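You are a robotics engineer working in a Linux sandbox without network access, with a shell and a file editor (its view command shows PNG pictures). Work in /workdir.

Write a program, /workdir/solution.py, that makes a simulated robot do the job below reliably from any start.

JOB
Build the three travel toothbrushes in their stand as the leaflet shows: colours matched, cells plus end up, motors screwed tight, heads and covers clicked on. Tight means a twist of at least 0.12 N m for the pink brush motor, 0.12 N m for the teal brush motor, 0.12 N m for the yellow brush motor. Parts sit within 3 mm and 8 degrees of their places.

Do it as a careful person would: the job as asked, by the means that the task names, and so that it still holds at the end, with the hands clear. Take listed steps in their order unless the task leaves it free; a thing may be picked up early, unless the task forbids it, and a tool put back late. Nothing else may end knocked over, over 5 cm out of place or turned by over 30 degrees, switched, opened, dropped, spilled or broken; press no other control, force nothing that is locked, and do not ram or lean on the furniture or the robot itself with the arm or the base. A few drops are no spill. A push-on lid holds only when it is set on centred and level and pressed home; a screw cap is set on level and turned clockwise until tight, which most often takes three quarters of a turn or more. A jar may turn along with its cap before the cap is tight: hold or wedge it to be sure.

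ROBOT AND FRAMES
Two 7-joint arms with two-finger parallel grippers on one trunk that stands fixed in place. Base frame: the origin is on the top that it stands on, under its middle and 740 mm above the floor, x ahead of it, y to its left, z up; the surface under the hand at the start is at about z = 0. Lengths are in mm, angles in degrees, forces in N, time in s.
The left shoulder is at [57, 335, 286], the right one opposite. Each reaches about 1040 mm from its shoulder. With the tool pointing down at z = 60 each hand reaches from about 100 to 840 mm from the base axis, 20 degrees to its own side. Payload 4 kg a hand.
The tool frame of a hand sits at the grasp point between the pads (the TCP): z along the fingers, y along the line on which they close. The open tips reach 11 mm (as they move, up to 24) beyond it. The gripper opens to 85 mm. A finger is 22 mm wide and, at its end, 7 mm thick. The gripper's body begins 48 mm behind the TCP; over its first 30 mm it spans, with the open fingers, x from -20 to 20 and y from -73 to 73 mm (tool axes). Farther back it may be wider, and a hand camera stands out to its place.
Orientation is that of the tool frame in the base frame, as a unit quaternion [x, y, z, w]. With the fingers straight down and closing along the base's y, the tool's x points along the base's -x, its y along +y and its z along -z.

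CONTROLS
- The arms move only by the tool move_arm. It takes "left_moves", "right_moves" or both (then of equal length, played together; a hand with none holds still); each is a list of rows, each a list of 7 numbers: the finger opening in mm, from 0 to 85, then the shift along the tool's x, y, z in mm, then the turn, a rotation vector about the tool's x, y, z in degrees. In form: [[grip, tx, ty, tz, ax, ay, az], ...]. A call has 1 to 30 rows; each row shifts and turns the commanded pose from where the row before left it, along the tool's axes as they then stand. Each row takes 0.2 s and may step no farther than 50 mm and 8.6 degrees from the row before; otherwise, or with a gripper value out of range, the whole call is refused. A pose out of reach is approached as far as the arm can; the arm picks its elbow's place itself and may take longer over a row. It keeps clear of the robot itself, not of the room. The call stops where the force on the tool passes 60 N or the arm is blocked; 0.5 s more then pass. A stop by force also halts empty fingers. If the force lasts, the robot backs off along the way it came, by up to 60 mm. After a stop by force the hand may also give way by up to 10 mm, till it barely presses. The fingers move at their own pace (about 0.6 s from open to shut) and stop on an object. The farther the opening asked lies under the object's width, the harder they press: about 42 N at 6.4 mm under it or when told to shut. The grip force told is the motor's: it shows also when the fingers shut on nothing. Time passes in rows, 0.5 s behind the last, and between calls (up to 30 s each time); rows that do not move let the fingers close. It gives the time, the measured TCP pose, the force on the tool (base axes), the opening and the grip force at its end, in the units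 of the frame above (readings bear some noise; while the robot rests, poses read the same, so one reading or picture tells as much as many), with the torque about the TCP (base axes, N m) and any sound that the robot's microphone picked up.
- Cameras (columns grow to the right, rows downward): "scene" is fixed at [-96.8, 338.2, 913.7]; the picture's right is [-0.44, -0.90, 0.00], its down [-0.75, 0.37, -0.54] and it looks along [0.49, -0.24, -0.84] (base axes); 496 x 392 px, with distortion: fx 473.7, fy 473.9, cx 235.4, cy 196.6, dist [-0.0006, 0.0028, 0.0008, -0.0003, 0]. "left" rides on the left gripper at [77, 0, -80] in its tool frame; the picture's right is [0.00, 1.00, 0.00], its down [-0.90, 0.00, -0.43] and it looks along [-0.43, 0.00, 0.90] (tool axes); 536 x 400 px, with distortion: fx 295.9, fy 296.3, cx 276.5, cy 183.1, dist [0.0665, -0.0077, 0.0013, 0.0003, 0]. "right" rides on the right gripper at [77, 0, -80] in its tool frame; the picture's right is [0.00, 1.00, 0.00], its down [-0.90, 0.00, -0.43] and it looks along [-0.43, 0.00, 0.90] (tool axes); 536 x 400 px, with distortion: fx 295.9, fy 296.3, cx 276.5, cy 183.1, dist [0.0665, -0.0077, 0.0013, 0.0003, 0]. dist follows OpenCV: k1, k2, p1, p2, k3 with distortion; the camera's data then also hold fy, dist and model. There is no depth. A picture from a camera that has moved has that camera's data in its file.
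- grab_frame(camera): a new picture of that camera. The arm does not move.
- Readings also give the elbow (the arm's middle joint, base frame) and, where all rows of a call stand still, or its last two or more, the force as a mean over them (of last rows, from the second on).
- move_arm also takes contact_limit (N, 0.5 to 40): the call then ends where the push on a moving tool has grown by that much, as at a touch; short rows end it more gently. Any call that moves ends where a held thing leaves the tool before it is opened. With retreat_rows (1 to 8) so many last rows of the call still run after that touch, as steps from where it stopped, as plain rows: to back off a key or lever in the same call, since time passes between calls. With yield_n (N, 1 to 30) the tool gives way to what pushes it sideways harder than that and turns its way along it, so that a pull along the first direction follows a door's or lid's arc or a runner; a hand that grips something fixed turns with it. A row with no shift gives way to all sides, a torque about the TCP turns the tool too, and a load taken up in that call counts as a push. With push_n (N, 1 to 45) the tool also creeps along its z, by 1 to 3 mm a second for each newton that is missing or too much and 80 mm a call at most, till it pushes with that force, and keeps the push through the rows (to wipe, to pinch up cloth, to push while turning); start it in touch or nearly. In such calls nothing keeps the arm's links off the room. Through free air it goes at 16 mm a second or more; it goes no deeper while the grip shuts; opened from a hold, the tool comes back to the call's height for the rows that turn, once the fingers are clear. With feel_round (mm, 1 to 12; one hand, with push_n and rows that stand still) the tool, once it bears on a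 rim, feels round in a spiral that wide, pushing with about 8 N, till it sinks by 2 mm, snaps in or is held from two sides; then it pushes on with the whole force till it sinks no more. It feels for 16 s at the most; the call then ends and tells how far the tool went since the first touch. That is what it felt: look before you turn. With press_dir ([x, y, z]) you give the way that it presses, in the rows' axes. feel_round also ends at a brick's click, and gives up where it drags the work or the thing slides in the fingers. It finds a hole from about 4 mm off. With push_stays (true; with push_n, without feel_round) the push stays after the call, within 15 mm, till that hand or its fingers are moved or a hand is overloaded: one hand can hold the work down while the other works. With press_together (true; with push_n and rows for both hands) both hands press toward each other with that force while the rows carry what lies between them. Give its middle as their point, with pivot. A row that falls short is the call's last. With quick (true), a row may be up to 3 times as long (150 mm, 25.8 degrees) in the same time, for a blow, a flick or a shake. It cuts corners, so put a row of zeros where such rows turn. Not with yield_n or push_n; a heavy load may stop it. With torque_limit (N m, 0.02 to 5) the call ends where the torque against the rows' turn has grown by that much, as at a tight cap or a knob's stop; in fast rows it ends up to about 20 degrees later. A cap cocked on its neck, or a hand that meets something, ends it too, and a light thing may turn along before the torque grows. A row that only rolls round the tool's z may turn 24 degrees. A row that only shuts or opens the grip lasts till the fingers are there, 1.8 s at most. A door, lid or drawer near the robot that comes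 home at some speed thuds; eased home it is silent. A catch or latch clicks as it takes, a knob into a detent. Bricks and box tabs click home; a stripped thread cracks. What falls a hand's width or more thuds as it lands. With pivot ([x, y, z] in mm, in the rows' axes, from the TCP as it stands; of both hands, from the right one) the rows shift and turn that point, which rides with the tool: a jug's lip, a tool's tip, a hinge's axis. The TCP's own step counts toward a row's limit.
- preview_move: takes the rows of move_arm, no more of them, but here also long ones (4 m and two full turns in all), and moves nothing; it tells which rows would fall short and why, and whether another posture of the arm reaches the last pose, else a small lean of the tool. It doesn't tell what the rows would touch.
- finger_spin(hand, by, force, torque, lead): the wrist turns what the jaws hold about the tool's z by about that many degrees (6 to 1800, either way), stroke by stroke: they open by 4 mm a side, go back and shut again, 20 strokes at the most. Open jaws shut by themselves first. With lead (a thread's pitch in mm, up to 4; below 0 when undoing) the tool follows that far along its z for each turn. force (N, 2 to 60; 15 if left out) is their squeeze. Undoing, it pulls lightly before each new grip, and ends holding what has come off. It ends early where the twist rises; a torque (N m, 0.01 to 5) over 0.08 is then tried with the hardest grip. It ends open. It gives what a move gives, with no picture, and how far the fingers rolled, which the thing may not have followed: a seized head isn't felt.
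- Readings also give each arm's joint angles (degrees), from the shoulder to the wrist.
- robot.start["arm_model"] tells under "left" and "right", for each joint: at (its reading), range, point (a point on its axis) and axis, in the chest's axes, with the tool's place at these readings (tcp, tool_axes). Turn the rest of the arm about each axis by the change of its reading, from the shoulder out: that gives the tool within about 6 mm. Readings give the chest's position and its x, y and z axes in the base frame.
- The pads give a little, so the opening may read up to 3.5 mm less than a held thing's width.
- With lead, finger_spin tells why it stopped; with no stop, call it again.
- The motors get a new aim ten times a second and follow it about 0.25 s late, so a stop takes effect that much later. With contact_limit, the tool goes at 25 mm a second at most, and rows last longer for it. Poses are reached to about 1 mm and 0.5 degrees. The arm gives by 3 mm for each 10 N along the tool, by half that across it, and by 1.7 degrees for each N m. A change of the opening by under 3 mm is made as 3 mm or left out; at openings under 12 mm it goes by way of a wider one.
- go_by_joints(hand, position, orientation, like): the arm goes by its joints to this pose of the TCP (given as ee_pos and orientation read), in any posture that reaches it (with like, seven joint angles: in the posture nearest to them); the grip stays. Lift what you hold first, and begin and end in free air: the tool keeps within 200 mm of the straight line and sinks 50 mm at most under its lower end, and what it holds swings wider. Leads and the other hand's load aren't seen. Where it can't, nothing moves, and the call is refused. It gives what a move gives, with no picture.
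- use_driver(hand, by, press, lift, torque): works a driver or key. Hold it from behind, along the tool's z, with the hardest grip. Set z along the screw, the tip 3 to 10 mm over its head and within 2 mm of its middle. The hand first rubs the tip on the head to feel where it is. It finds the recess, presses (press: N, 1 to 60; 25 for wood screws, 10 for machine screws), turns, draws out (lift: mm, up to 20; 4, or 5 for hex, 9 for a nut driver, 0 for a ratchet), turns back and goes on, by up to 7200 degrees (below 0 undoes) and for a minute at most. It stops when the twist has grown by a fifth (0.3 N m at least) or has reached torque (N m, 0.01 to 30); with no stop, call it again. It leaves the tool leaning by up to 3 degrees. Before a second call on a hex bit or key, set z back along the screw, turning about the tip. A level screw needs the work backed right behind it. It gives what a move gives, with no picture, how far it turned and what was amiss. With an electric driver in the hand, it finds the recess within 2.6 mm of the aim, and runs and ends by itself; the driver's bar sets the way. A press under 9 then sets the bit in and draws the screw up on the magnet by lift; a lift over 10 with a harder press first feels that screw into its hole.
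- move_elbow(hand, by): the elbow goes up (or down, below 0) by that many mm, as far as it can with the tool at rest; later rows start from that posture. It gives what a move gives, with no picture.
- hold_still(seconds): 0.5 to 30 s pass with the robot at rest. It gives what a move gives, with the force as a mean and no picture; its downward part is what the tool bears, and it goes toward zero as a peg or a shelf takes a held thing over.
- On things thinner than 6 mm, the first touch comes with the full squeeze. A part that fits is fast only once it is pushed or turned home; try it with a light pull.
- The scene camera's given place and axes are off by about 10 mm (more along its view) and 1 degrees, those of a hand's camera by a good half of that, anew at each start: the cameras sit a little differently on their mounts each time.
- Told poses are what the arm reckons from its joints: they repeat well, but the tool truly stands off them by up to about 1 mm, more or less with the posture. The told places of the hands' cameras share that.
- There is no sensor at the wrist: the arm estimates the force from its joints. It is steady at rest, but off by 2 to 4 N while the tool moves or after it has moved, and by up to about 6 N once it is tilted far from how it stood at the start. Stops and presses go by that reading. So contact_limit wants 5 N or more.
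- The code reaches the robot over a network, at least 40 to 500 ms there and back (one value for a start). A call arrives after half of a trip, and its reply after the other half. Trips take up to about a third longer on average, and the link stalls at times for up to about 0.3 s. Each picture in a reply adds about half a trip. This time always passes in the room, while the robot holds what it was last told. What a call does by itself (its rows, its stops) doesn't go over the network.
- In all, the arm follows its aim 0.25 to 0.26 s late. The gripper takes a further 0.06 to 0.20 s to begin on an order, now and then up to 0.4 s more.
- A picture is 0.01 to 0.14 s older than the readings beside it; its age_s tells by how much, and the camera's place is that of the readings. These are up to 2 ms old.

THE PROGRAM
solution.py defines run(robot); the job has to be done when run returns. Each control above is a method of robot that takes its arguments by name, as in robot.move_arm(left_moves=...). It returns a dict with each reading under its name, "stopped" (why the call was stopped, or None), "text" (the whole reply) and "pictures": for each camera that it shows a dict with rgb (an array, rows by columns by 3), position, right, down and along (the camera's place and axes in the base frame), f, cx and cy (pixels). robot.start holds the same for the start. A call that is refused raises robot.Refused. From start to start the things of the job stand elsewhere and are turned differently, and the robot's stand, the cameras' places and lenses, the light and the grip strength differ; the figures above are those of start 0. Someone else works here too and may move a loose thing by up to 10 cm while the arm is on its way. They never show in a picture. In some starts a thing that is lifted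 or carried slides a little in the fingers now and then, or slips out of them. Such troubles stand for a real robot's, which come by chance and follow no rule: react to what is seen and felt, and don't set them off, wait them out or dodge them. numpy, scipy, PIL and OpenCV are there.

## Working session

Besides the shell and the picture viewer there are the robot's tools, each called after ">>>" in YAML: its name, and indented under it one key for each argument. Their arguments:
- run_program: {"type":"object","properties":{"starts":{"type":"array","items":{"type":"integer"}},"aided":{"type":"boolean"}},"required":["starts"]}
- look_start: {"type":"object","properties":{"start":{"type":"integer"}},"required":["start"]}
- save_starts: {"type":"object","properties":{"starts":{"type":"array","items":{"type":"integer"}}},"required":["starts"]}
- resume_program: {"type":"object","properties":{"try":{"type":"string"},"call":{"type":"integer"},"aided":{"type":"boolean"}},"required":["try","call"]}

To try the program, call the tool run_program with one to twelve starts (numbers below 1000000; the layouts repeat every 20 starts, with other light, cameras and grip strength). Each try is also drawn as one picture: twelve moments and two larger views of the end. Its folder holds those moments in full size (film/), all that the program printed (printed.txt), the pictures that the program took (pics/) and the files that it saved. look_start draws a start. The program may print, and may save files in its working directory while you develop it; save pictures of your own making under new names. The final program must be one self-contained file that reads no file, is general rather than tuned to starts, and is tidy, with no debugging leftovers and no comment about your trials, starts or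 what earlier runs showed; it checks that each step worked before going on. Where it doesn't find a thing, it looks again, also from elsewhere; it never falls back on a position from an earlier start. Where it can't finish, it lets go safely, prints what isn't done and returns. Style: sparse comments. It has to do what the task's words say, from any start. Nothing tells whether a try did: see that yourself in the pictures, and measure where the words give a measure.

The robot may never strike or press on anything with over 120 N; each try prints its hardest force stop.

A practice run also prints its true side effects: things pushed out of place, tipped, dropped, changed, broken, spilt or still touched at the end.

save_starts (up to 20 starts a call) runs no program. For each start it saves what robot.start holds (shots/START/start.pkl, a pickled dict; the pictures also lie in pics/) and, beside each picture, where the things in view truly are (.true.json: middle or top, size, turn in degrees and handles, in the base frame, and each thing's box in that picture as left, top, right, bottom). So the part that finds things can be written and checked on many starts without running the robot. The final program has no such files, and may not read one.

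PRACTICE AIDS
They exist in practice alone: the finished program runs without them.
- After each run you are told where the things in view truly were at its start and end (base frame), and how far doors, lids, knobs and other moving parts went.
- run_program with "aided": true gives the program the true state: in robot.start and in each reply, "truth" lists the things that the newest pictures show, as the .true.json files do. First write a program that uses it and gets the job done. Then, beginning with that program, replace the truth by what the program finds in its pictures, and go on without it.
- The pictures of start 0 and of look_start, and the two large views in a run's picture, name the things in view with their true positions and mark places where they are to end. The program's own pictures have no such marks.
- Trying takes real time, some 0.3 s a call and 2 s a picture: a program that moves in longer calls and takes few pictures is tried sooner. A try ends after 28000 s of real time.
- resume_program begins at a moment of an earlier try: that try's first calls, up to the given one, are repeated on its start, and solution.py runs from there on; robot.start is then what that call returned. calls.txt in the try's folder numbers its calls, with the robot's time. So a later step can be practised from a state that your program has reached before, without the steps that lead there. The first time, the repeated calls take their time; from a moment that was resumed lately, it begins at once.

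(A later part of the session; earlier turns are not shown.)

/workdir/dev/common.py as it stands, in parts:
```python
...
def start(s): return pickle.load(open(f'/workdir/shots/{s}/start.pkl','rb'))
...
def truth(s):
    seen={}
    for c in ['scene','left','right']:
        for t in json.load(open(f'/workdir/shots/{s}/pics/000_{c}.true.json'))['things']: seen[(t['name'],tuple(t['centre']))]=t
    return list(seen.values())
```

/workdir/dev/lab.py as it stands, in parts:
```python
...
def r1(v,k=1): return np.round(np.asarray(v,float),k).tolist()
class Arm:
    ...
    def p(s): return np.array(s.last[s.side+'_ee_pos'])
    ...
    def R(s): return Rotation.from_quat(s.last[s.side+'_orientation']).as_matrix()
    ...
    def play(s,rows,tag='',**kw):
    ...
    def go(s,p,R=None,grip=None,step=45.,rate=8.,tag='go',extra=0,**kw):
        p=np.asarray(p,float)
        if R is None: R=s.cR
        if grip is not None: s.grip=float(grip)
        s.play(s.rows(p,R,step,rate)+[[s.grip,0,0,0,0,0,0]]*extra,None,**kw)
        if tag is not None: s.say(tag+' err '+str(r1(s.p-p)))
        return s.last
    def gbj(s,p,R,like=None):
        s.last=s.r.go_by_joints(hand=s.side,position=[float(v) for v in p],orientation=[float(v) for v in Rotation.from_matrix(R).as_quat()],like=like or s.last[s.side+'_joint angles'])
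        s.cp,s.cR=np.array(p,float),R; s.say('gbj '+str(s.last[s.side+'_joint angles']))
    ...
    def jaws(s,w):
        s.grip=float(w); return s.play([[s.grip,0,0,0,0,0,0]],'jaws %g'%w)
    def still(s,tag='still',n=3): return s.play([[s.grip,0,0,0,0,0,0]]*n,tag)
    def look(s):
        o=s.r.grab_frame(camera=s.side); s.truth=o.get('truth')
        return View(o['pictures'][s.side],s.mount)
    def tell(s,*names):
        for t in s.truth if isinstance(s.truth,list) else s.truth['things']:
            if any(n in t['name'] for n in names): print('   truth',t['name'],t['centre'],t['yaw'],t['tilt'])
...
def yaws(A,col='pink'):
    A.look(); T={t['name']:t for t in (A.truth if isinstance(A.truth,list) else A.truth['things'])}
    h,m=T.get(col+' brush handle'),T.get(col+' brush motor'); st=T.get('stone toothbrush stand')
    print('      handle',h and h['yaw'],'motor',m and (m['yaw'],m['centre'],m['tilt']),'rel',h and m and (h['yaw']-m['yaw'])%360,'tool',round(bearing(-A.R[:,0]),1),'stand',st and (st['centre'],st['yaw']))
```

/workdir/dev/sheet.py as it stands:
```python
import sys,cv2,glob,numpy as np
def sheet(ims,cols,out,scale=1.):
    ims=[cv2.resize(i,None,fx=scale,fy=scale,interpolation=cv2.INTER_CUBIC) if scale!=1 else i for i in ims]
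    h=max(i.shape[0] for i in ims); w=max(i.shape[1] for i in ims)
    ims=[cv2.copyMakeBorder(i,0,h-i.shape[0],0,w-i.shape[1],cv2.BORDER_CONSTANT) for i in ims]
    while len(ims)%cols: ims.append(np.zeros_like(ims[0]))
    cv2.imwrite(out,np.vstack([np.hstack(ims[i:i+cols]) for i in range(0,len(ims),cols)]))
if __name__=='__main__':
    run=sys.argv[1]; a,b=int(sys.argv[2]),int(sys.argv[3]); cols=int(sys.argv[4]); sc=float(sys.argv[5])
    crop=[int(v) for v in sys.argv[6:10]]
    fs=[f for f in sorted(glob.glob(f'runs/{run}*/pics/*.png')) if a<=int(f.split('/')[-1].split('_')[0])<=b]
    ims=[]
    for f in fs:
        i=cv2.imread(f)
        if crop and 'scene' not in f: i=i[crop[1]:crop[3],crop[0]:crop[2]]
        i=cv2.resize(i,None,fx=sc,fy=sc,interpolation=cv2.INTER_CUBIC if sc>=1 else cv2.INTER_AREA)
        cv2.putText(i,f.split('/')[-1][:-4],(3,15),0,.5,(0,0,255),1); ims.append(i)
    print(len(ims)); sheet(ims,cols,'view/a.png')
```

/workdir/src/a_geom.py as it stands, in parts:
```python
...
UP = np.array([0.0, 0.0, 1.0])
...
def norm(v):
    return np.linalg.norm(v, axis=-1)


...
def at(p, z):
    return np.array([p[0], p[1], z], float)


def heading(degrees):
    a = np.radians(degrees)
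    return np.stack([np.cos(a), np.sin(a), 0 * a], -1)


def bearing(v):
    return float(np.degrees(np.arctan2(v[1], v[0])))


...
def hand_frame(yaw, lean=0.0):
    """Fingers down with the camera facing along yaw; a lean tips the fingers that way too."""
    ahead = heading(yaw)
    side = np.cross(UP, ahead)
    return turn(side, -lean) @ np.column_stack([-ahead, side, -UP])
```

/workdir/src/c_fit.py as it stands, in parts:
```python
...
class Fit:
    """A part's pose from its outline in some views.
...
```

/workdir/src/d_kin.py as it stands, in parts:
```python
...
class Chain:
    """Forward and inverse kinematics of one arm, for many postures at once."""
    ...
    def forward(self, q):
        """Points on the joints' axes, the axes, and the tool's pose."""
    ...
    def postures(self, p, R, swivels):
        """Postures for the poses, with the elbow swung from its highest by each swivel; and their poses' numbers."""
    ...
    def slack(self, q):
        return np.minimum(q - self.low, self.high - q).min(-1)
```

```bash
cd /workdir && grep -E "air|turn|tool" runs/012_start0/printed.txt | cut -c1-170
```

```text
      handle 164.0 motor (158.0, [367.0, 77.0, 84.0], 0) rel 6.0 tool -39.8 stand ([438.0, 73.0, 12.0], -4.0)
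[362.0] air 0.02 p [368.7, 76.9, 140.3] F [0.5, 1.4, -0.8] M [-0.28, 0.17, 0.12] w 36.0 gf 0.1 ['stopped in row 14 (left hand): the torque grew by the amount asked; the c
   tool 91.94479021468092
[365.4] air 0.02 p [369.2, 76.5, 141.0] F [-0.4, 0.4, -1.0] M [-0.05, -0.14, -0.07] w 36.0 gf 0.1 
   tool 44.155927931922726
[371.8] air 0.05 p [369.1, 77.1, 139.8] F [0.1, 0.1, 0.3] M [-0.05, -0.05, 0.05] w 36.0 gf 0.1 ['stopped in row 6 (left hand): the torque grew by the amount asked; the co
   tool 132.4590906688219
[374.4] air 0.05 p [368.6, 76.6, 139.6] F [-0.4, 0.4, -0.6] M [-0.12, -0.07, 0.01] w 36.0 gf 0.0 ['stopped in row 10 (left hand): the torque grew by the amount asked; the
   tool 106.42047118615623
[381.2] air 0.1 p [369.2, 77.0, 140.0] F [0.3, 0.3, -0.2] M [0.02, 0.02, -0.03] w 36.0 gf 0.0 
   tool 92.10687820583547
[385.5] air 0.1 p [368.7, 76.9, 140.2] F [-0.4, 0.8, -1.3] M [-0.12, -0.04, 0.05] w 36.0 gf 0.1 
   tool 44.04985122261982
[393.7] air 0.15 p [368.1, 77.1, 139.9] F [-0.7, 0.4, -0.3] M [0.02, -0.17, 0.05] w 36.0 gf 0.0 
   tool 91.78291638424255
[397.1] air 0.15 p [368.9, 77.2, 140.5] F [0.4, 0.7, -0.3] M [-0.08, -0.06, 0.08] w 36.0 gf 0.1 
   tool 44.155927931922726
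      handle 176.0 motor (171.0, [368.0, 77.0, 84.0], 1) rel 5.0 tool 140.0 stand ([438.0, 72.0, 12.0], -4.0)
[406.7] turn 14 0.05 p [369.2, 76.3, 117.0] F [-0.4, 0.1, 0.3] M [0.02, -0.08, 0.01] w 19.6 gf 42.4 ['stopped in row 9 (left hand): the torque grew by the amount asked; t
      handle 178.0 motor (167.0, [368.0, 76.0, 84.0], 1) rel 11.0 tool 136.2 stand ([438.0, 72.0, 12.0], -4.0)
      handle 179.0 motor (169.0, [368.0, 77.0, 84.0], 0) rel 10.0 tool 139.9 stand ([438.0, 72.0, 12.0], -4.0)
[415.1] turn 14 0.1 p [369.7, 76.2, 117.2] F [-0.9, 0.5, 0.3] M [-0.04, -0.15, 0.0] w 20.0 gf 41.1 ['stopped in row 8 (left hand): the torque grew by the amount asked; th
      handle -179.0 motor (167.0, [369.0, 76.0, 84.0], 1) rel 14.0 tool 138.5 stand ([438.0, 72.0, 12.0], -4.0)
      handle -177.0 motor (169.0, [368.0, 76.0, 84.0], 1) rel 14.0 tool 139.8 stand ([438.0, 72.0, 12.0], -4.0)
[426.9] turn 22 0.1 p [369.3, 75.0, 116.2] F [-0.1, 1.6, 1.7] M [-0.17, 0.03, 0.09] w 19.6 gf 41.8 ['stopped in row 21 (left hand): the torque grew by the amount asked; t
      handle -177.0 motor (116.0, [369.0, 75.0, 84.0], 1) rel 67.0 tool 86.5 stand ([438.0, 72.0, 12.0], -4.0)
      handle -174.0 motor (119.0, [368.0, 76.0, 84.0], 0) rel 67.0 tool 140.1 stand ([438.0, 72.0, 12.0], -4.0)
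[437.9] turn 22 0.15 p [369.6, 75.3, 117.2] F [-0.5, 1.5, 0.4] M [-0.05, -0.09, 0.07] w 20.0 gf 41.3 ['stopped in row 9 (left hand): the torque grew by the amount asked; 
      handle -177.0 motor (113.0, [369.0, 75.0, 84.0], 1) rel 70.0 tool 132.7 stand ([438.0, 72.0, 12.0], -4.0)
      handle -176.0 motor (114.0, [368.0, 76.0, 84.0], 0) rel 70.0 tool 140.0 stand ([438.0, 72.0, 12.0], -4.0)
[446.3] turn 22 0.2 p [369.5, 76.2, 117.2] F [-1.0, 0.6, 1.1] M [0.02, -0.15, -0.08] w 20.0 gf 41.4 ['stopped in row 8 (left hand): the torque grew by the amount asked; t
      handle -177.0 motor (112.0, [369.0, 76.0, 84.0], 1) rel 71.0 tool 138.4 stand ([438.0, 72.0, 12.0], -4.0)
      handle -178.0 motor (111.0, [368.0, 76.0, 84.0], 0) rel 71.0 tool 140.1 stand ([438.0, 72.0, 12.0], -4.0)
[454.8] turn 30 0.2 p [370.1, 76.5, 117.4] F [-1.4, 0.6, 0.0] M [-0.03, -0.13, 0.02] w 19.6 gf 41.8 ['stopped in row 8 (left hand): the torque grew by the amount asked; t
      handle -179.0 motor (109.0, [369.0, 76.0, 84.0], 1) rel 72.0 tool 138.1 stand ([438.0, 72.0, 12.0], -4.0)
      handle 178.0 motor (105.0, [368.0, 76.0, 83.0], 0) rel 73.0 tool 139.9 stand ([438.0, 72.0, 12.0], -4.0)
[464.8] turn 30 0.3 p [370.5, 75.4, 117.4] F [-1.6, -0.4, 0.8] M [-0.08, -0.23, 0.0] w 19.6 gf 41.9 ['stopped in row 13 (left hand): the torque grew by the amount asked; 
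      handle 165.0 motor (86.0, [370.0, 75.0, 84.0], 2) rel 79.0 tool 119.7 stand ([438.0, 72.0, 12.0], -4.0)
```

```bash
cd /workdir && cat > dev/exp.sh <<'EOF'
#!/bin/bash
cat src/a_geom.py src/b_view.py src/c_fit.py src/d_kin.py dev/lab.py - > solution.py
EOF
dev/exp.sh <<'EOF'
def best(robot,side,p,R,q0):
    ch=Chain(robot.start,side); q,_=ch.postures(p[None],R[None],np.arange(-90,91,10.))
    pts=ch.forward(q)[0]; cost=norm(q-q0)+3*np.maximum(0,-330-pts[:,3,1])+3*np.maximum(0,25-ch.slack(q))
    k=cost.argmin(); print('best',r1(q[k]),r1(pts[k,3])); return [float(v) for v in q[k]]
def rel(A):
    A.look(); T={t['name']:t for t in (A.truth if isinstance(A.truth,list) else A.truth['things'])}
    h,m=T.get('pink brush handle'),T.get('pink brush motor'); return (h['yaw']-m['yaw'])%360,h['yaw'],m['yaw']
def run(robot):
    A=Arm(robot,'left'); A.grip=0.; B=Arm(robot,'right')
    print('arm_model' in robot.start)
    if 'arm_model' not in robot.start: robot.start['arm_model']=pickle.load(open('/workdir/shots/0/start.pkl','rb'))['arm_model']
    hh=np.array([368.6,77.2,4]); yaws(A)
    A.jaws(36); A.cp,A.cR=A.p,A.R; A.go(at(A.p,140))
    A.gbj(at(hh,140),hand_frame(140),like=[25,30,-20,110,20,45,-10]); A.go(at(hh,100),extra=2); A.jaws(0)
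    A.go(at(hh,200),step=20); P=np.array([450,150,426.]); A.gbj(P,hand_frame(140)); yaws(A)
    G=at(P,426-96+20); R=hand_frame(90,-0.0); R=np.column_stack([UP,[1,0,0],[0,1,0]])
    B.gbj(G-[0,70,0],R,like=best(robot,'right',G-[0,70,0],R,np.array(B.last['right_joint angles'])))
    B.go(G-[0,8,0],step=15,extra=2); B.look(); B.jaws(0); A.still(); print(rel(A))
    A.play([[0,0,0,0,0,0,4]]*11,'slack'); print(rel(A))
    for cycle in range(3):
        for way,n in ((1,16+3*cycle),(-1,16+3*cycle)):
            for k in range(n):
                o=robot.move_arm(right_moves=[[0,0,0,0,2.0*way,0,0]],pivot=[0,0,8])
                print(cycle,way,k,rel(A),'Lz',o['left_moment'][2],'Rz',o['right_moment'][2],'LF',o['left_contact_force'],[x for x in o['text'].split('\n') if 'sound' in x or 'stopp' in x])
EOF
```

```text
(no output)
```

>>> resume_program:
  try: "009_start0"
  call: 276
  aided: true

```text
start 0: the program ran to its end; ended at 492 s after 245 calls; force stops 0; side effects: tb handle pink is still touched; tb motor pink is still touched; picture: runs/013_start0/film.png
truly, at the start (base frame, mm): stone toothbrush stand middle [438.0, 73.0, 12.0], turned -4.0 degrees; pink brush handle middle [448.0, -1.0, 29.0], turned -146.0 degrees; battery cell middle [650.0, 126.0, 25.0], turned -49.0 degrees; black seal ring middle [718.0, 16.0, 19.0], turned 180.0 degrees; teal brush handle middle [481.0, -85.0, 29.0], turned 86.0 degrees; battery cell middle [646.0, -23.0, 33.0], turned 38.0 degrees; black seal ring middle [660.0, 16.0, 19.0], turned 180.0 degrees; yellow brush handle middle [748.0, 95.0, 29.0], turned 164.0 degrees; battery cell middle [589.0, 147.0, 25.0], turned -99.0 degrees; black seal ring middle [602.0, 16.0, 19.0], turned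 180.0 degrees; pink brush motor middle [221.0, 206.0, 13.0], turned 139.0 degrees; pink brush head middle [174.0, 29.0, 42.0], turned -173.0 degrees; pink brush cover middle [320.0, -32.0, 13.0], turned 78.0 degrees; teal brush motor middle [111.0, 159.0, 13.0], turned -26.0 degrees; teal brush head middle [117.0, 22.0, 42.0], turned -173.0 degrees; teal brush cover middle [406.0, -56.0, 13.0], turned -7.0 degrees
truly, at the end (base frame, mm): stone toothbrush stand middle [438.0, 73.0, 12.0], turned -4.0 degrees; pink brush handle middle [450.0, 149.0, 359.0], turned 164.0 degrees; battery cell middle [650.0, 126.0, 25.0], turned -49.0 degrees; black seal ring middle [718.0, 16.0, 19.0], turned -180.0 degrees; teal brush handle middle [481.0, -85.0, 29.0], turned 86.0 degrees; battery cell middle [645.0, -23.0, 33.0], turned 38.0 degrees; black seal ring middle [660.0, 16.0, 19.0], turned -180.0 degrees; yellow brush handle middle [748.0, 95.0, 29.0], turned 164.0 degrees; black seal ring middle [449.0, 149.0, 376.0], turned 143.0 degrees; pink brush motor middle [449.0, 149.0, 410.0], turned 129.0 degrees; pink brush head middle [174.0, 29.0, 42.0], turned -173.0 degrees; pink brush cover middle [320.0, -32.0, 13.0], turned 78.0 degrees; teal brush motor middle [111.0, 159.0, 13.0], turned -26.0 degrees; teal brush head middle [117.0, 22.0, 42.0], turned -173.0 degrees; teal brush cover middle [406.0, -56.0, 13.0], turned -7.0 degrees; yellow brush motor middle [144.0, -121.0, 13.0], turned 136.0 degrees
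55.0, -177.0, 128.0) Lz 0.04 Rz -0.54 LF [1.3, 0.6, -3.5] []
2 1 9 (57.0, -175.0, 128.0) Lz 0.06 Rz -0.57 LF [1.1, 0.4, -2.9] []
2 1 10 (59.0, -173.0, 128.0) Lz 0.04 Rz -0.35 LF [1.3, 0.6, -3.2] []
2 1 11 (61.0, -171.0, 128.0) Lz 0.01 Rz -0.5 LF [1.4, 0.8, -3.0] []
2 1 12 (63.0, -169.0, 128.0) Lz 0.07 Rz -0.61 LF [1.3, 0.6, -2.6] []
2 1 13 (65.0, -167.0, 128.0) Lz 0.11 Rz -0.7 LF [1.3, 0.7, -2.9] []
2 1 14 (66.0, -166.0, 128.0) Lz 0.11 Rz -0.67 LF [1.4, 0.7, -2.3] []
2 1 15 (68.0, -164.0, 128.0) Lz 0.25 Rz -0.77 LF [1.8, 0.6, -1.4] []
2 1 16 (70.0, -162.0, 128.0) Lz 0.25 Rz -0.51 LF [1.5, 1.0, -2.1] []
2 1 17 (72.0, -160.0, 128.0) Lz 0.35 Rz -0.71 LF [1.2, 1.3, -1.9] []
2 1 18 (74.0, -158.0, 128.0) Lz 0.35 Rz -0.62 LF [1.6, 1.5, -1.3] []
2 1 19 (75.0, -156.0, 129.0) Lz 0.39 Rz -0.47 LF [1.7, 1.3, -2.7] []
2 1 20 (76.0, -155.0, 129.0) Lz 0.4 Rz -0.8 LF [1.6, 1.4, -1.9] []
2 1 21 (77.0, -153.0, 130.0) Lz 0.43 Rz -0.67 LF [1.5, 0.4, -2.0] []
2 -1 0 (77.0, -154.0, 129.0) Lz -0.13 Rz 0.06 LF [1.5, 0.6, -2.3] []
2 -1 1 (75.0, -156.0, 129.0) Lz -0.32 Rz 0.27 LF [0.8, 0.9, -2.2] []
2 -1 2 (73.0, -158.0, 129.0) Lz -0.26 Rz -0.03 LF [0.8, -0.4, -1.6] []
2 -1 3 (71.0, -160.0, 129.0) Lz -0.26 Rz -0.03 LF [0.7, 0.0, -1.4] []
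2 -1 4 (69.0, -162.0, 129.0) Lz -0.26 Rz -0.04 LF [1.1, 0.6, -2.2] []
2 -1 5 (67.0, -164.0, 129.0) Lz -0.2 Rz -0.09 LF [0.5, 0.1, -2.7] []
2 -1 6 (65.0, -166.0, 129.0) Lz -0.1 Rz -0.19 LF [1.1, -0.6, -2.0] []
2 -1 7 (63.0, -168.0, 129.0) Lz -0.01 Rz -0.22 LF [0.1, -0.7, -2.0] []
2 -1 8 (61.0, -170.0, 129.0) Lz -0.01 Rz -0.19 LF [0.8, -0.7, -2.1] []
2 -1 9 (59.0, -172.0, 129.0) Lz 0.05 Rz -0.52 LF [0.7, -0.8, -2.2] []
2 -1 10 (56.0, -175.0, 129.0) Lz 0.03 Rz -0.43 LF [0.1, -0.1, -1.8] []
2 -1 11 (54.0, -177.0, 129.0) Lz 0.08 Rz -0.63 LF [0.0, -0.6, -2.2] []
2 -1 12 (53.0, -178.0, 129.0) Lz 0.01 Rz -0.66 LF [-0.3, -0.6, -1.6] []
2 -1 13 (51.0, 180.0, 129.0) Lz 0.01 Rz -0.54 LF [0.4, -0.8, -2.6] []
2 -1 14 (49.0, 178.0, 129.0) Lz 0.02 Rz -0.73 LF [0.5, -1.0, -1.8] []
2 -1 15 (47.0, 176.0, 129.0) Lz -0.01 Rz -0.61 LF [0.1, -0.7, -2.1] []
2 -1 16 (45.0, 174.0, 129.0) Lz 0.0 Rz -0.95 LF [0.7, -0.7, -1.9] []
2 -1 17 (43.0, 172.0, 129.0) Lz 0.0 Rz -0.65 LF [0.4, -0.3, -1.7] []
2 -1 18 (41.0, 170.0, 129.0) Lz 0.05 Rz -0.74 LF [0.0, -0.4, -1.6] []
2 -1 19 (39.0, 168.0, 129.0) Lz 0.0 Rz -0.83 LF [-0.2, -0.4, -1.9] []
2 -1 20 (36.0, 165.0, 129.0) Lz -0.07 Rz -0.85 LF [-0.7, -0.4, -0.8] []
2 -1 21 (35.0, 164.0, 129.0) Lz -0.08 Rz -0.76 LF [-0.5, -0.5, -0.6] []
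```

```bash
cd /workdir && head -22 runs/013_start0/printed.txt | cut -c1-150; python - <<'EOF'
import re
for l in open('runs/013_start0/printed.txt'):
    m=re.match(r'(\d) (-?1) (\d+) \(([\d.]+),.*Lz (\S+) Rz (\S+)',l)
    if m:
        if m[3]=='0': print('\n',m[1],m[2],end=': ')
        print(f"{float(m[4]):.0f}:{m[5]}",end=' ')
EOF
```

```text
True
      handle 164.0 motor (158.0, [367.0, 77.0, 84.0], 0) rel 6.0 tool -39.8 stand ([438.0, 73.0, 12.0], -4.0)
[348.9] jaws 36 p [369.5, 76.5, 86.5] F [-0.4, 0.9, 0.6] M [-0.16, -0.15, -0.01] w 36.0 gf 0.1 
[349.9] go err [-1.6, 2.6, -7.4] p [367.9, 79.1, 132.6] F [-0.4, 0.1, -0.7] M [-0.1, -0.1, -0.03] w 36.0 gf 0.1 
[358.3] gbj [22.7, 26.4, -22.8, 109.4, 14.0, 46.7, -12.7] p [368.6, 77.3, 140.0] F [-0.1, 0.4, -1.3] M [-0.17, 0.11, 0.0] w 36.0 gf 0.2 
[359.5] go err [0.0, -0.3, 0.1] p [368.6, 76.9, 100.1] F [0.1, 1.7, -0.5] M [-0.3, -0.06, 0.05] w 36.0 gf 0.1 
[360.5] jaws 0 p [368.5, 76.9, 100.1] F [-0.1, 1.7, -0.2] M [-0.31, -0.06, 0.05] w 25.6 gf 41.6 
[362.2] go err [0.3, 0.2, 0.5] p [368.9, 77.4, 200.5] F [0.0, 0.7, -2.3] M [-0.01, -0.01, 0.09] w 25.6 gf 42.1 
[365.1] gbj [25.2, 16.4, 0.7, 65.1, -0.1, 98.5, 15.5] p [450.4, 149.7, 426.4] F [-0.8, 0.5, -1.8] M [-0.08, -0.19, 0.0] w 25.6 gf 41.8 
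      handle 177.0 motor (171.0, [449.0, 149.0, 410.0], 1) rel 6.0 tool 140.0 stand ([438.0, 73.0, 12.0], -4.0)
best [14.3, 36.4, 0.0, 114.5, -102.6, 83.1, 151.7] [303.1, -273.4, 624.5]
[371.9] gbj [13.2, 36.7, -1.6, 114.6, -102.4, 82.5, 152.1] p [450.0, 79.8, 349.9] F [-2.4, 1.3, -0.9] M [0.22, 0.31, -0.69] w 85.2 gf 0.1 
[373.9] go err [0.2, -0.1, 0.2] p [450.2, 141.9, 350.2] F [-3.1, 0.4, -2.1] M [0.43, 0.16, -0.77] w 85.2 gf 0.0 
[375.6] jaws 0 p [449.8, 141.8, 350.3] F [-4.8, -0.2, -2.1] M [0.44, 0.15, -0.86] w 24.8 gf 42.3 
[376.9] still p [450.6, 149.8, 426.0] F [0.6, 0.4, -1.5] M [0.05, -0.27, 0.06] w 25.2 gf 42.1 
(5.0, 177.0, 172.0)
[379.9] slack p [450.5, 149.7, 425.9] F [0.0, -0.2, -2.7] M [0.11, -0.04, -0.09] w 25.2 gf 41.8 
(48.0, 176.0, 128.0)
0 1 0 (50.0, 178.0, 128.0) Lz -0.1 Rz -0.73 LF [0.4, 0.0, -2.1] []
0 1 1 (53.0, -180.0, 127.0) Lz -0.08 Rz -0.6 LF [0.5, 0.0, -1.8] []
0 1 2 (55.0, -178.0, 127.0) Lz -0.08 Rz -0.5 LF [0.6, 0.0, -1.5] []
0 1 3 (56.0, -176.0, 128.0) Lz -0.03 Rz -0.85 LF [0.6, -0.5, -2.6] []

 0 1: 50:-0.1 53:-0.08 55:-0.08 56:-0.03 58:-0.06 60:0.07 62:0.02 64:0.11 66:0.06 68:0.07 70:0.21 71:0.26 71:0.17 71:0.21 71:0.17 71:0.05 
 0 -1: 70:-0.29 68:-0.13 66:-0.11 64:-0.01 61:-0.09 59:0.01 57:0.02 55:0.1 53:0.05 51:-0.02 49:0.0 47:-0.04 45:0.03 43:-0.06 41:-0.06 39:-0.04 
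 1 1: 41:-0.06 43:-0.01 45:0.01 47:0.06 49:0.0 51:0.04 53:0.02 55:0.05 57:0.02 58:0.04 61:0.07 62:0.21 64:0.11 66:0.22 67:0.2 69:0.31 71:0.26 73:0.32 74:0.37 
 1 -1: 74:-0.28 72:-0.32 70:-0.24 68:-0.19 66:-0.12 63:-0.01 61:-0.04 59:0.02 57:0.04 55:0.07 53:0.06 51:0.08 49:0.06 47:0.07 45:0.09 43:0.09 41:0.03 39:0.02 37:0.0 
 2 1: 39:0.01 41:0.02 43:0.05 45:0.07 47:0.05 49:0.03 51:0.03 53:0.11 55:0.04 57:0.06 59:0.04 61:0.01 63:0.07 65:0.11 66:0.11 68:0.25 70:0.25 72:0.35 74:0.35 75:0.39 76:0.4 77:0.43 
 2 -1: 77:-0.13 75:-0.32 73:-0.26 71:-0.26 69:-0.26 67:-0.2 65:-0.1 63:-0.01 61:-0.01 59:0.05 56:0.03 54:0.08 53:0.01 51:0.01 49:0.02 47:-0.01 45:0.0 43:0.0 41:0.05 39:0.0 36:-0.07 35:-0.08 
```

```bash
cd /workdir && ls runs/002_start1/pics runs/003_start0/pics view; python dev/sheet.py 003 0 999 4 0.7
```

```text
runs/002_start1/pics:
000_left.json
000_left.png
000_right.json
000_right.png
000_scene.json
000_scene.png

runs/003_start0/pics:
000_left.json
000_left.png
000_right.json
000_right.png
000_scene.json
000_scene.png
006_left.json
006_left.png
009_left.json
009_left.png
013_left.json
013_left.png
016_left.json
016_left.png
019_left.json
019_left.png
020_scene.json
020_scene.png

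view:
a.png
b.png
m0.png
m1.png
m2.png
m3.png
m4.png
9
```

View /workdir/view/a.png

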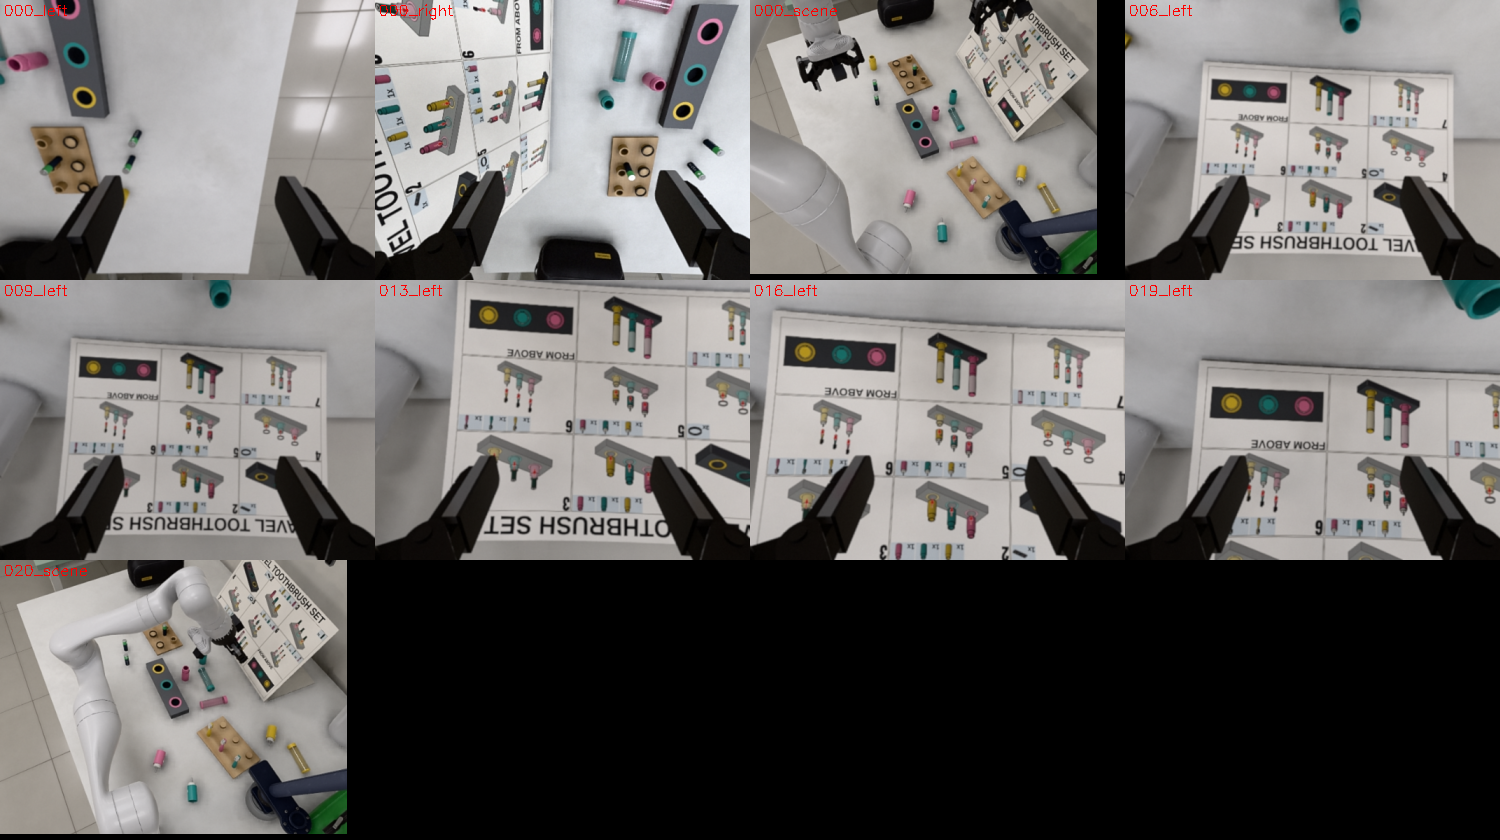

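```bash
cd /workdir && python - <<'EOF'
import cv2,numpy as np
a=cv2.imread('runs/003_start0/pics/016_left.png')[::-1,::-1]
b=cv2.imread('runs/003_start0/pics/013_left.png')[::-1,::-1]
cv2.imwrite('view/a.png',cv2.resize(a[130:340,130:520],None,fx=4,fy=4,interpolation=cv2.INTER_CUBIC))
EOF
```

```text
(no output)
```

View /workdir/view/a.png

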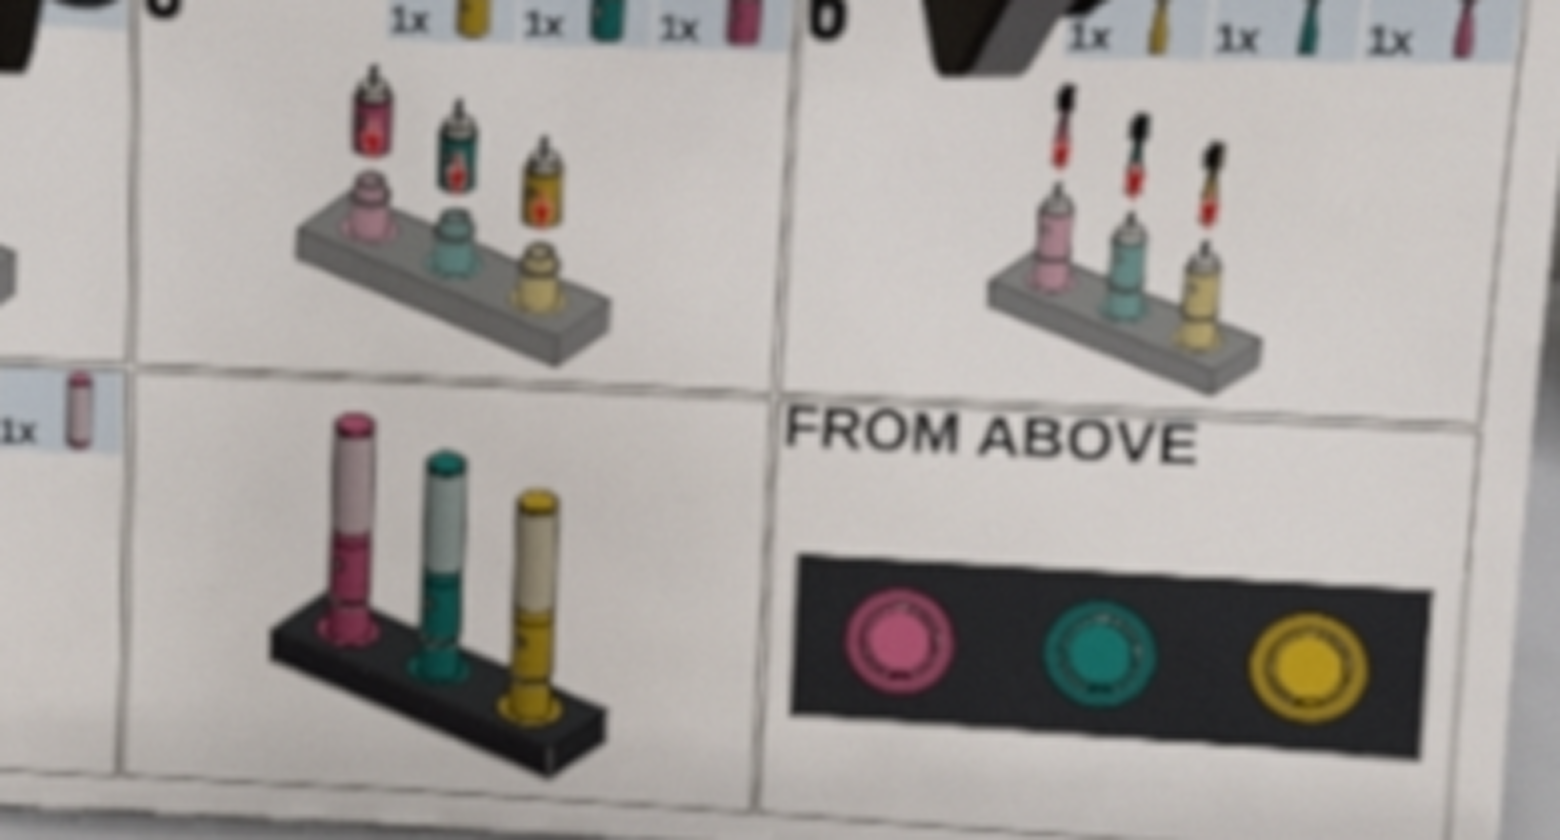

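```bash
cd /workdir && tail -3 runs/012_start0/calls.txt && dev/exp.sh <<'EOF'
def best(robot,side,p,R,q0):
    ch=Chain(robot.start,side); q,_=ch.postures(p[None],R[None],np.arange(-90,91,10.))
    pts=ch.forward(q)[0]; cost=0.3*norm(q-q0)+3*np.maximum(0,25-ch.slack(q))-0.5*pts[:,3,2]
    k=cost.argmin(); return [float(v) for v in q[k]]
def jump(A,p,R): A.gbj(p,R,like=best(A.r,A.side,np.array(p,float),R,np.array(A.last[A.side+'_joint angles'])))
def run(robot):
    A=Arm(robot,'left'); shots=[]
    A.go(at(A.p,190),grip=85)
    hh=np.array([368.6,77.2,4]); vs=[]
    for y in (-94,-184):
        jump(A,at(hh,150),hand_frame(y)); A.still(None); vs.append(A.look())
    A.tell('pink')
    f=Fit(vs,'motor','pink',at(hh,52),UP,(3,3,2,3,3,0),pivot=20); print('motor',r1(f.base,2),r1(f.axis,3),f.match,r1(f.error,2)); top=f.base+63*f.axis; print('top',r1(top,2))
    A.go(at(hh,190)); hd=np.array([174,29,8.]); v2=[]
    for y in (-150,-83):
        jump(A,at(hd,130),hand_frame(y)); A.go(at(hd,105),extra=2); v2.append(A.look()); A.go(at(hd,130))
    f=Fit(v2,'head','pink',hd,UP,(5,5,.01,0,0,0)); print('head',r1(f.base,2),f.match); hd=f.base
    A.go(at(hd,110),grip=22); A.go(at(hd,37),step=15,extra=2); v2.append(A.look()); A.jaws(0); v2.append(A.look())
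    for k in range(5): A.go(at(hd,39+3*k))
    A.go(at(hd,190),step=25); v2.append(A.look()); A.tell('pink brush head')
    jump(A,at(top,170),hand_frame(-94)); A.go(at(top,115+29+6),step=10,extra=2); v2.append(A.look()); A.tell('pink')
    pickle.dump([v.pic for v in vs+v2],open('shots.pkl','wb'))
    A.go(at(top,115+29-16),step=2,contact_limit=6); A.look(); A.tell('pink')
    for push in (8,14,20,26):
        A.play([[0,0,0,0,0,0,0]]*6,'push %g'%push,push_n=push); A.look(); A.tell('pink brush head')
EOF
```

```text
352 465.8 s move_arm
353 467.0 s move_arm
354 467.8 s move_arm
```

>>> resume_program:
  try: "012_start0"
  call: 354
  aided: true

```text
start 0: the program ran to its end; ended at 523 s after 41 calls; force stops 0; side effects: tb head pink is still touched; picture: runs/014_start0/film.png
truly, at the start (base frame, mm): stone toothbrush stand middle [438.0, 73.0, 12.0], turned -4.0 degrees; pink brush handle middle [448.0, -1.0, 29.0], turned -146.0 degrees; battery cell middle [650.0, 126.0, 25.0], turned -49.0 degrees; black seal ring middle [718.0, 16.0, 19.0], turned 180.0 degrees; teal brush handle middle [481.0, -85.0, 29.0], turned 86.0 degrees; battery cell middle [646.0, -23.0, 33.0], turned 38.0 degrees; black seal ring middle [660.0, 16.0, 19.0], turned 180.0 degrees; yellow brush handle middle [748.0, 95.0, 29.0], turned 164.0 degrees; battery cell middle [589.0, 147.0, 25.0], turned -99.0 degrees; black seal ring middle [602.0, 16.0, 19.0], turned 180.0 degrees; pink brush motor middle [221.0, 206.0, 13.0], turned 139.0 degrees; pink brush head middle [174.0, 29.0, 42.0], turned -173.0 degrees; pink brush cover middle [320.0, -32.0, 13.0], turned 78.0 degrees; teal brush motor middle [111.0, 159.0, 13.0], turned -26.0 degrees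; teal brush head middle [117.0, 22.0, 42.0], turned -173.0 degrees; teal brush cover middle [406.0, -56.0, 13.0], turned -7.0 degrees
truly, at the end (base frame, mm): stone toothbrush stand middle [438.0, 72.0, 12.0], turned -4.0 degrees; pink brush handle middle [369.0, 76.0, 33.0], turned 165.0 degrees; battery cell middle [650.0, 126.0, 25.0], turned -49.0 degrees; black seal ring middle [718.0, 16.0, 19.0], turned -180.0 degrees; teal brush handle middle [481.0, -85.0, 29.0], turned 86.0 degrees; battery cell middle [645.0, -23.0, 33.0], turned 38.0 degrees; black seal ring middle [660.0, 16.0, 19.0], turned -180.0 degrees; yellow brush handle middle [748.0, 95.0, 29.0], turned 164.0 degrees; black seal ring middle [369.0, 75.0, 50.0], turned 144.0 degrees; pink brush motor middle [371.0, 75.0, 84.0], turned 86.0 degrees; pink brush head middle [371.0, 75.0, 134.0], turned 177.0 degrees; pink brush cover middle [320.0, -32.0, 13.0], turned 78.0 degrees; teal brush motor middle [111.0, 159.0, 13.0], turned -26.0 degrees; teal brush head middle [117.0, 22.0, 42.0], turned -173.0 degrees; teal brush cover middle [406.0, -56.0, 13.0], turned -7.0 degrees; yellow brush motor middle [144.0, -121.0, 13.0], turned 136.0 degrees
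0.2, 0.3] p [175.6, 29.5, 37.3] F [-0.6, -0.2, 0.2] M [0.11, -0.05, 0.08] w 22.4 gf 0.0 
[501.6] jaws 0 p [175.6, 29.4, 37.4] F [-0.3, -0.3, 0.1] M [0.11, 0.0, 0.09] w 12.4 gf 41.7 
[502.5] go err [0.3, -0.4, 0.7] p [175.6, 29.3, 39.7] F [0.0, 0.2, -0.5] M [-0.01, -0.08, -0.01] w 12.4 gf 42.1 
[503.4] go err [0.3, -0.0, -0.1] p [175.6, 29.7, 41.9] F [0.4, 0.5, -0.5] M [-0.06, -0.03, -0.02] w 12.4 gf 42.3 
[504.1] go err [0.2, -0.3, 0.2] p [175.5, 29.4, 45.2] F [0.0, -0.2, -1.2] M [0.01, -0.15, 0.07] w 12.4 gf 41.2 
[505.0] go err [0.4, -0.5, 0.3] p [175.7, 29.2, 48.3] F [-0.6, 0.6, -1.2] M [-0.11, -0.13, 0.06] w 12.4 gf 41.9 
[505.8] go err [0.3, -0.3, 0.2] p [175.6, 29.4, 51.2] F [-0.9, 0.5, -1.3] M [-0.06, -0.25, 0.04] w 12.4 gf 41.8 
[507.6] go err [0.0, 0.5, 0.6] p [175.3, 30.2, 190.6] F [0.6, 0.1, -1.7] M [0.03, 0.02, -0.01] w 12.4 gf 42.1 
   truth pink brush head [175.0, 30.0, 195.0] -173.0 0
[510.7] gbj [57.2, 22.2, 24.5, 108.3, -11.4, 51.7, -113.4] p [369.5, 78.2, 169.9] F [-1.1, -1.1, 0.0] M [0.18, -0.2, 0.03] w 12.4 gf 41.7 
[512.1] go err [-0.2, -0.4, 0.2] p [369.3, 77.8, 150.2] F [-0.4, 0.0, 0.0] M [0.05, -0.14, 0.03] w 12.4 gf 41.4 
   truth pink brush handle [369.0, 77.0, 33.0] 164.0 0
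   truth pink brush motor [369.0, 77.0, 83.0] 86.0 0
   truth pink brush head [369.0, 77.0, 155.0] 177.0 0
   truth pink brush cover [320.0, -32.0, 13.0] 78.0 90
[514.5] go err [0.0, -0.4, 10.5] p [369.5, 77.8, 138.5] F [-0.4, -0.6, -0.7] M [0.15, -0.1, -0.07] w 12.4 gf 41.6 ["stopped in row 8 (left hand): the force on the tool changed by as much as was asked; the commanded pose now lies on the row's line, as far along as the tool got"]
   truth pink brush handle [369.0, 77.0, 33.0] 164.0 0
   truth pink brush motor [369.0, 77.0, 83.0] 86.0 0
   truth pink brush head [369.0, 77.0, 143.0] 177.0 0
   truth pink brush cover [320.0, -32.0, 13.0] 78.0 90
[516.5] push 8 p [370.4, 77.1, 135.3] F [-1.0, -0.1, 6.6] M [0.12, -0.13, 0.01] w 12.4 gf 41.9 
   truth pink brush head [370.0, 77.0, 140.0] 177.0 1
[518.5] push 14 p [370.8, 76.8, 134.1] F [-1.9, -0.3, 13.7] M [0.25, -0.17, -0.01] w 12.4 gf 42.1 
   truth pink brush head [370.0, 76.0, 139.0] 177.0 1
[520.4] push 20 p [371.5, 76.3, 133.3] F [-3.0, 0.2, 19.9] M [0.18, -0.18, -0.02] w 12.4 gf 42.1 
   truth pink brush head [371.0, 76.0, 138.0] 177.0 1
[522.4] push 26 p [371.7, 75.8, 129.4] F [-3.8, 1.0, 26.7] M [0.18, -0.01, -0.01] w 12.4 gf 41.7 ['heard: snap']
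   truth pink brush head [371.0, 75.0, 134.0] 177.0 0
```

```bash
cd /workdir && head -22 runs/014_start0/printed.txt | cut -c1-150; python dev/sheet.py 014 355 999 5 1.3 170 100 400 400
```

```text
[468.8] go err [0.0, -0.2, 0.2] p [370.1, 75.7, 190.2] F [-0.5, -0.4, -0.2] M [0.03, -0.1, 0.07] w 85.2 gf 0.0 
[476.2] gbj [40.2, 23.4, 1.5, 109.1, -1.0, 47.6, -124.0] p [368.5, 77.3, 150.4] F [-0.4, -0.1, 0.2] M [-0.02, -0.09, 0.03] w 85.2 gf 0.1 
[482.9] gbj [38.3, 23.6, -1.3, 108.9, 0.9, 47.7, -36.0] p [368.7, 76.8, 150.2] F [-0.6, -0.2, -0.5] M [-0.04, -0.2, -0.04] w 85.2 gf 0.0 
   truth pink brush handle [369.0, 77.0, 33.0] 164.0 0
   truth pink brush motor [369.0, 77.0, 83.0] 86.0 0
   truth pink brush head [174.0, 29.0, 42.0] -173.0 0
   truth pink brush cover [320.0, -32.0, 13.0] 78.0 90
motor [369.18, 78.02, 52.55] [0.004, 0.002, 1.0] 0.888268156424581 [0.08, 0.07, 0.28, 0.27, 0.29, 0.0]
top [369.46, 78.17, 115.55]
[485.2] go err [0.5, 0.4, 0.6] p [369.1, 77.6, 190.6] F [-0.4, -0.2, -1.2] M [0.04, -0.1, -0.07] w 85.2 gf 0.1 
[489.2] gbj [70.2, 17.7, 1.2, 124.1, -0.3, 38.2, -98.8] p [173.8, 28.3, 129.8] F [-0.4, 0.5, 0.3] M [-0.06, -0.12, 0.13] w 85.2 gf 0.1 
[490.4] go err [0.3, 0.2, 0.0] p [174.3, 29.2, 105.0] F [-0.5, 0.6, 0.4] M [-0.04, -0.13, -0.01] w 85.2 gf 0.0 
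[491.4] go err [0.2, -0.1, -0.2] p [174.2, 28.9, 129.8] F [-1.0, -0.5, -0.8] M [0.0, -0.25, -0.07] w 85.2 gf 0.0 
[494.8] gbj [91.1, 18.7, 27.8, 124.9, -13.8, 39.3, -150.7] p [174.4, 29.0, 129.3] F [-1.0, 1.0, 0.1] M [-0.17, -0.17, 0.05] w 85.2 gf 0.1 
[496.0] go err [0.3, -0.3, 0.0] p [174.3, 28.7, 105.0] F [-0.1, 0.4, 0.0] M [-0.12, 0.07, 0.12] w 85.2 gf 0.0 
[497.0] go err [0.1, -0.3, -0.2] p [174.1, 28.7, 129.8] F [-0.6, 0.3, -0.7] M [0.05, -0.2, 0.05] w 85.2 gf 0.1 
head [175.28, 29.74, 8.0] 0.9456521739130435
[498.4] go err [0.3, 0.7, 0.3] p [175.6, 30.4, 110.3] F [-0.7, 0.8, -0.2] M [-0.03, -0.23, 0.07] w 22.4 gf 0.1 
[500.4] go err [0.3, -0.2, 0.3] p [175.6, 29.5, 37.3] F [-0.6, -0.2, 0.2] M [0.11, -0.05, 0.08] w 22.4 gf 0.0 
[501.6] jaws 0 p [175.6, 29.4, 37.4] F [-0.3, -0.3, 0.1] M [0.11, 0.0, 0.09] w 12.4 gf 41.7 
[502.5] go err [0.3, -0.4, 0.7] p [175.6, 29.3, 39.7] F [0.0, 0.2, -0.5] M [-0.01, -0.08, -0.01] w 12.4 gf 42.1 
[503.4] go err [0.3, -0.0, -0.1] p [175.6, 29.7, 41.9] F [0.4, 0.5, -0.5] M [-0.06, -0.03, -0.02] w 12.4 gf 42.3 
13
```

View /workdir/view/a.png

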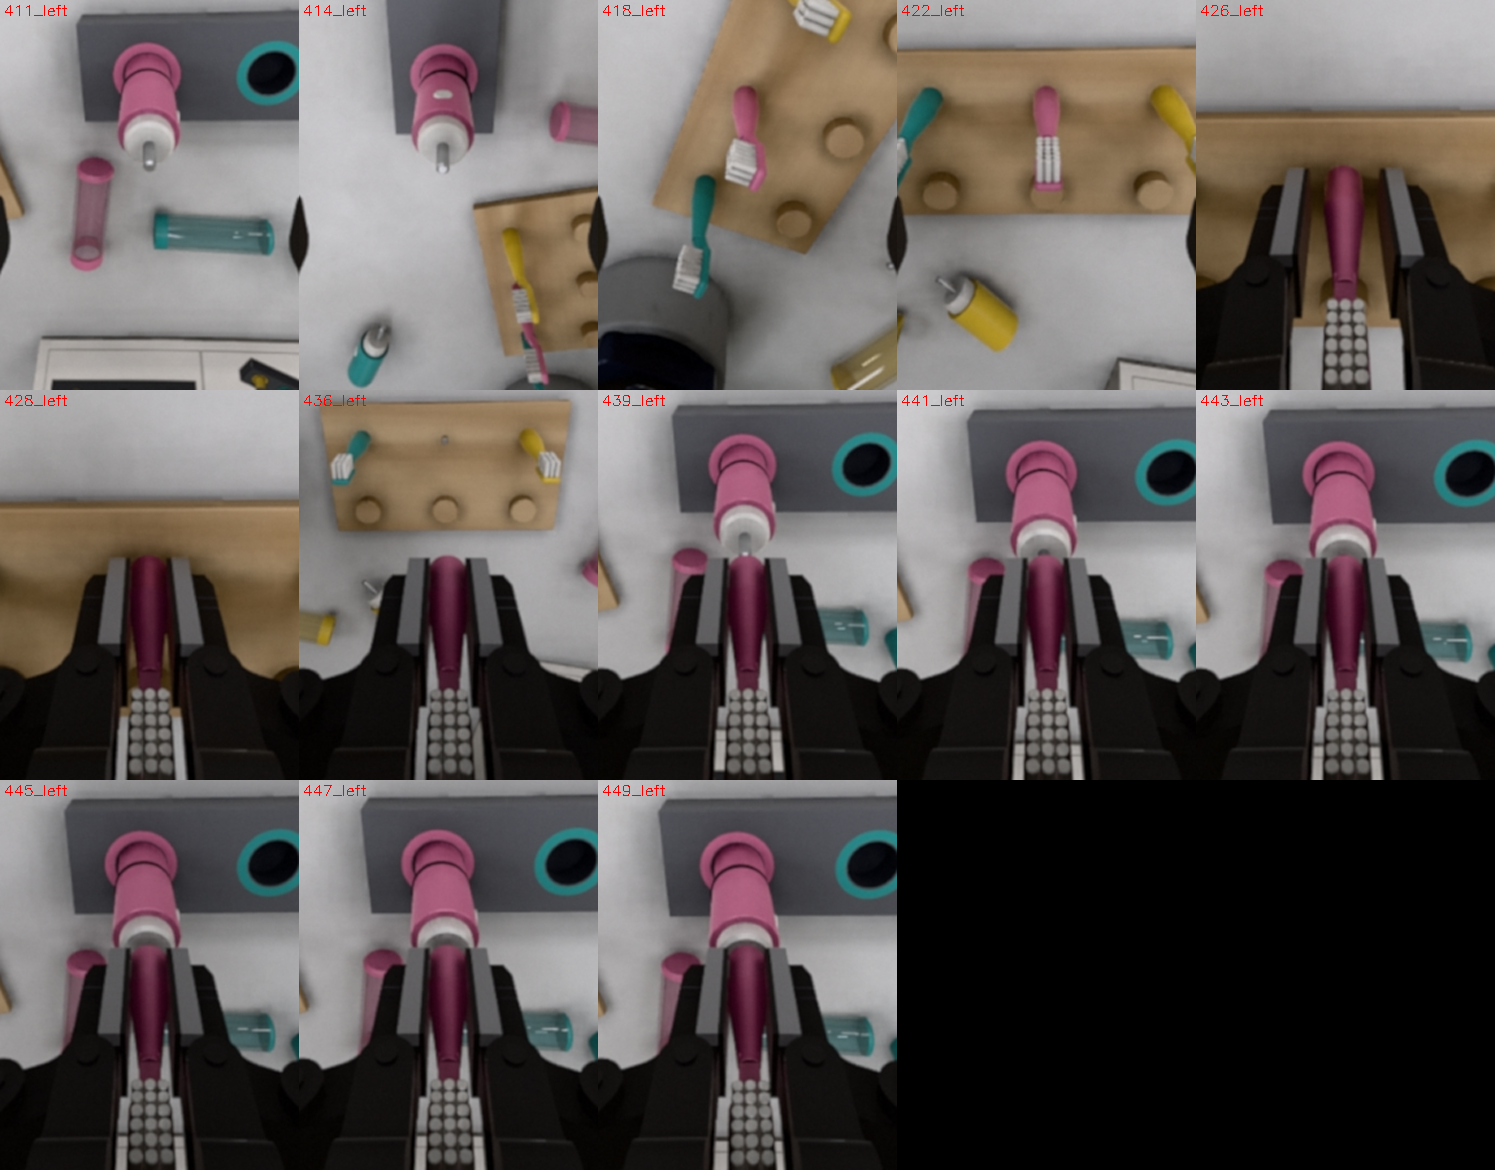

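```bash
cd /workdir && tail -1 runs/014_start0/calls.txt && cat >> dev/lab.py <<'EOF'
def best(robot,side,p,R,q0):
    ch=Chain(robot.start,side); q,_=ch.postures(p[None],R[None],np.arange(-90,91,10.))
    pts=ch.forward(q)[0]; cost=0.3*norm(q-q0)+3*np.maximum(0,25-ch.slack(q))-0.5*pts[:,3,2]
    k=cost.argmin(); return [float(v) for v in q[k]]
def jump(A,p,R): A.gbj(p,R,like=best(A.r,A.side,np.array(p,float),R,np.array(A.last[A.side+'_joint angles'])))
EOF
dev/exp.sh <<'EOF'
def run(robot):
    A=Arm(robot,'left'); A.grip=0.; vs=[]
    A.play([[0,0,0,-7,0,0,0]],'ease'); A.jaws(24); A.cp,A.cR=A.p,A.R; A.go(at(A.p,215),step=15); A.jaws(60)
    hh=np.array([368.6,77.2,4]); vs.append(A.look()); A.tell('pink')
    c=np.array([320,-32,12.8]); ax=heading(78)
    for y in (-102,-170):
        jump(A,at(c,215),hand_frame(y)); A.go(at(c,80),extra=2); vs.append(A.look()); A.go(at(c,215))
    # closed end is toward +y
    f=Fit(vs[1:],'cover','pink',c-42*ax,ax,(5,5,.01,0,0,5),pivot=42); print(r1(f.base,2),bearing(f.axis),f.match)
    c=f.base+42*f.axis; ax=f.axis
    pickle.dump([v.pic for v in vs],open('shots.pkl','wb'))
EOF
```

```text
395 522.5 s grab_frame
```

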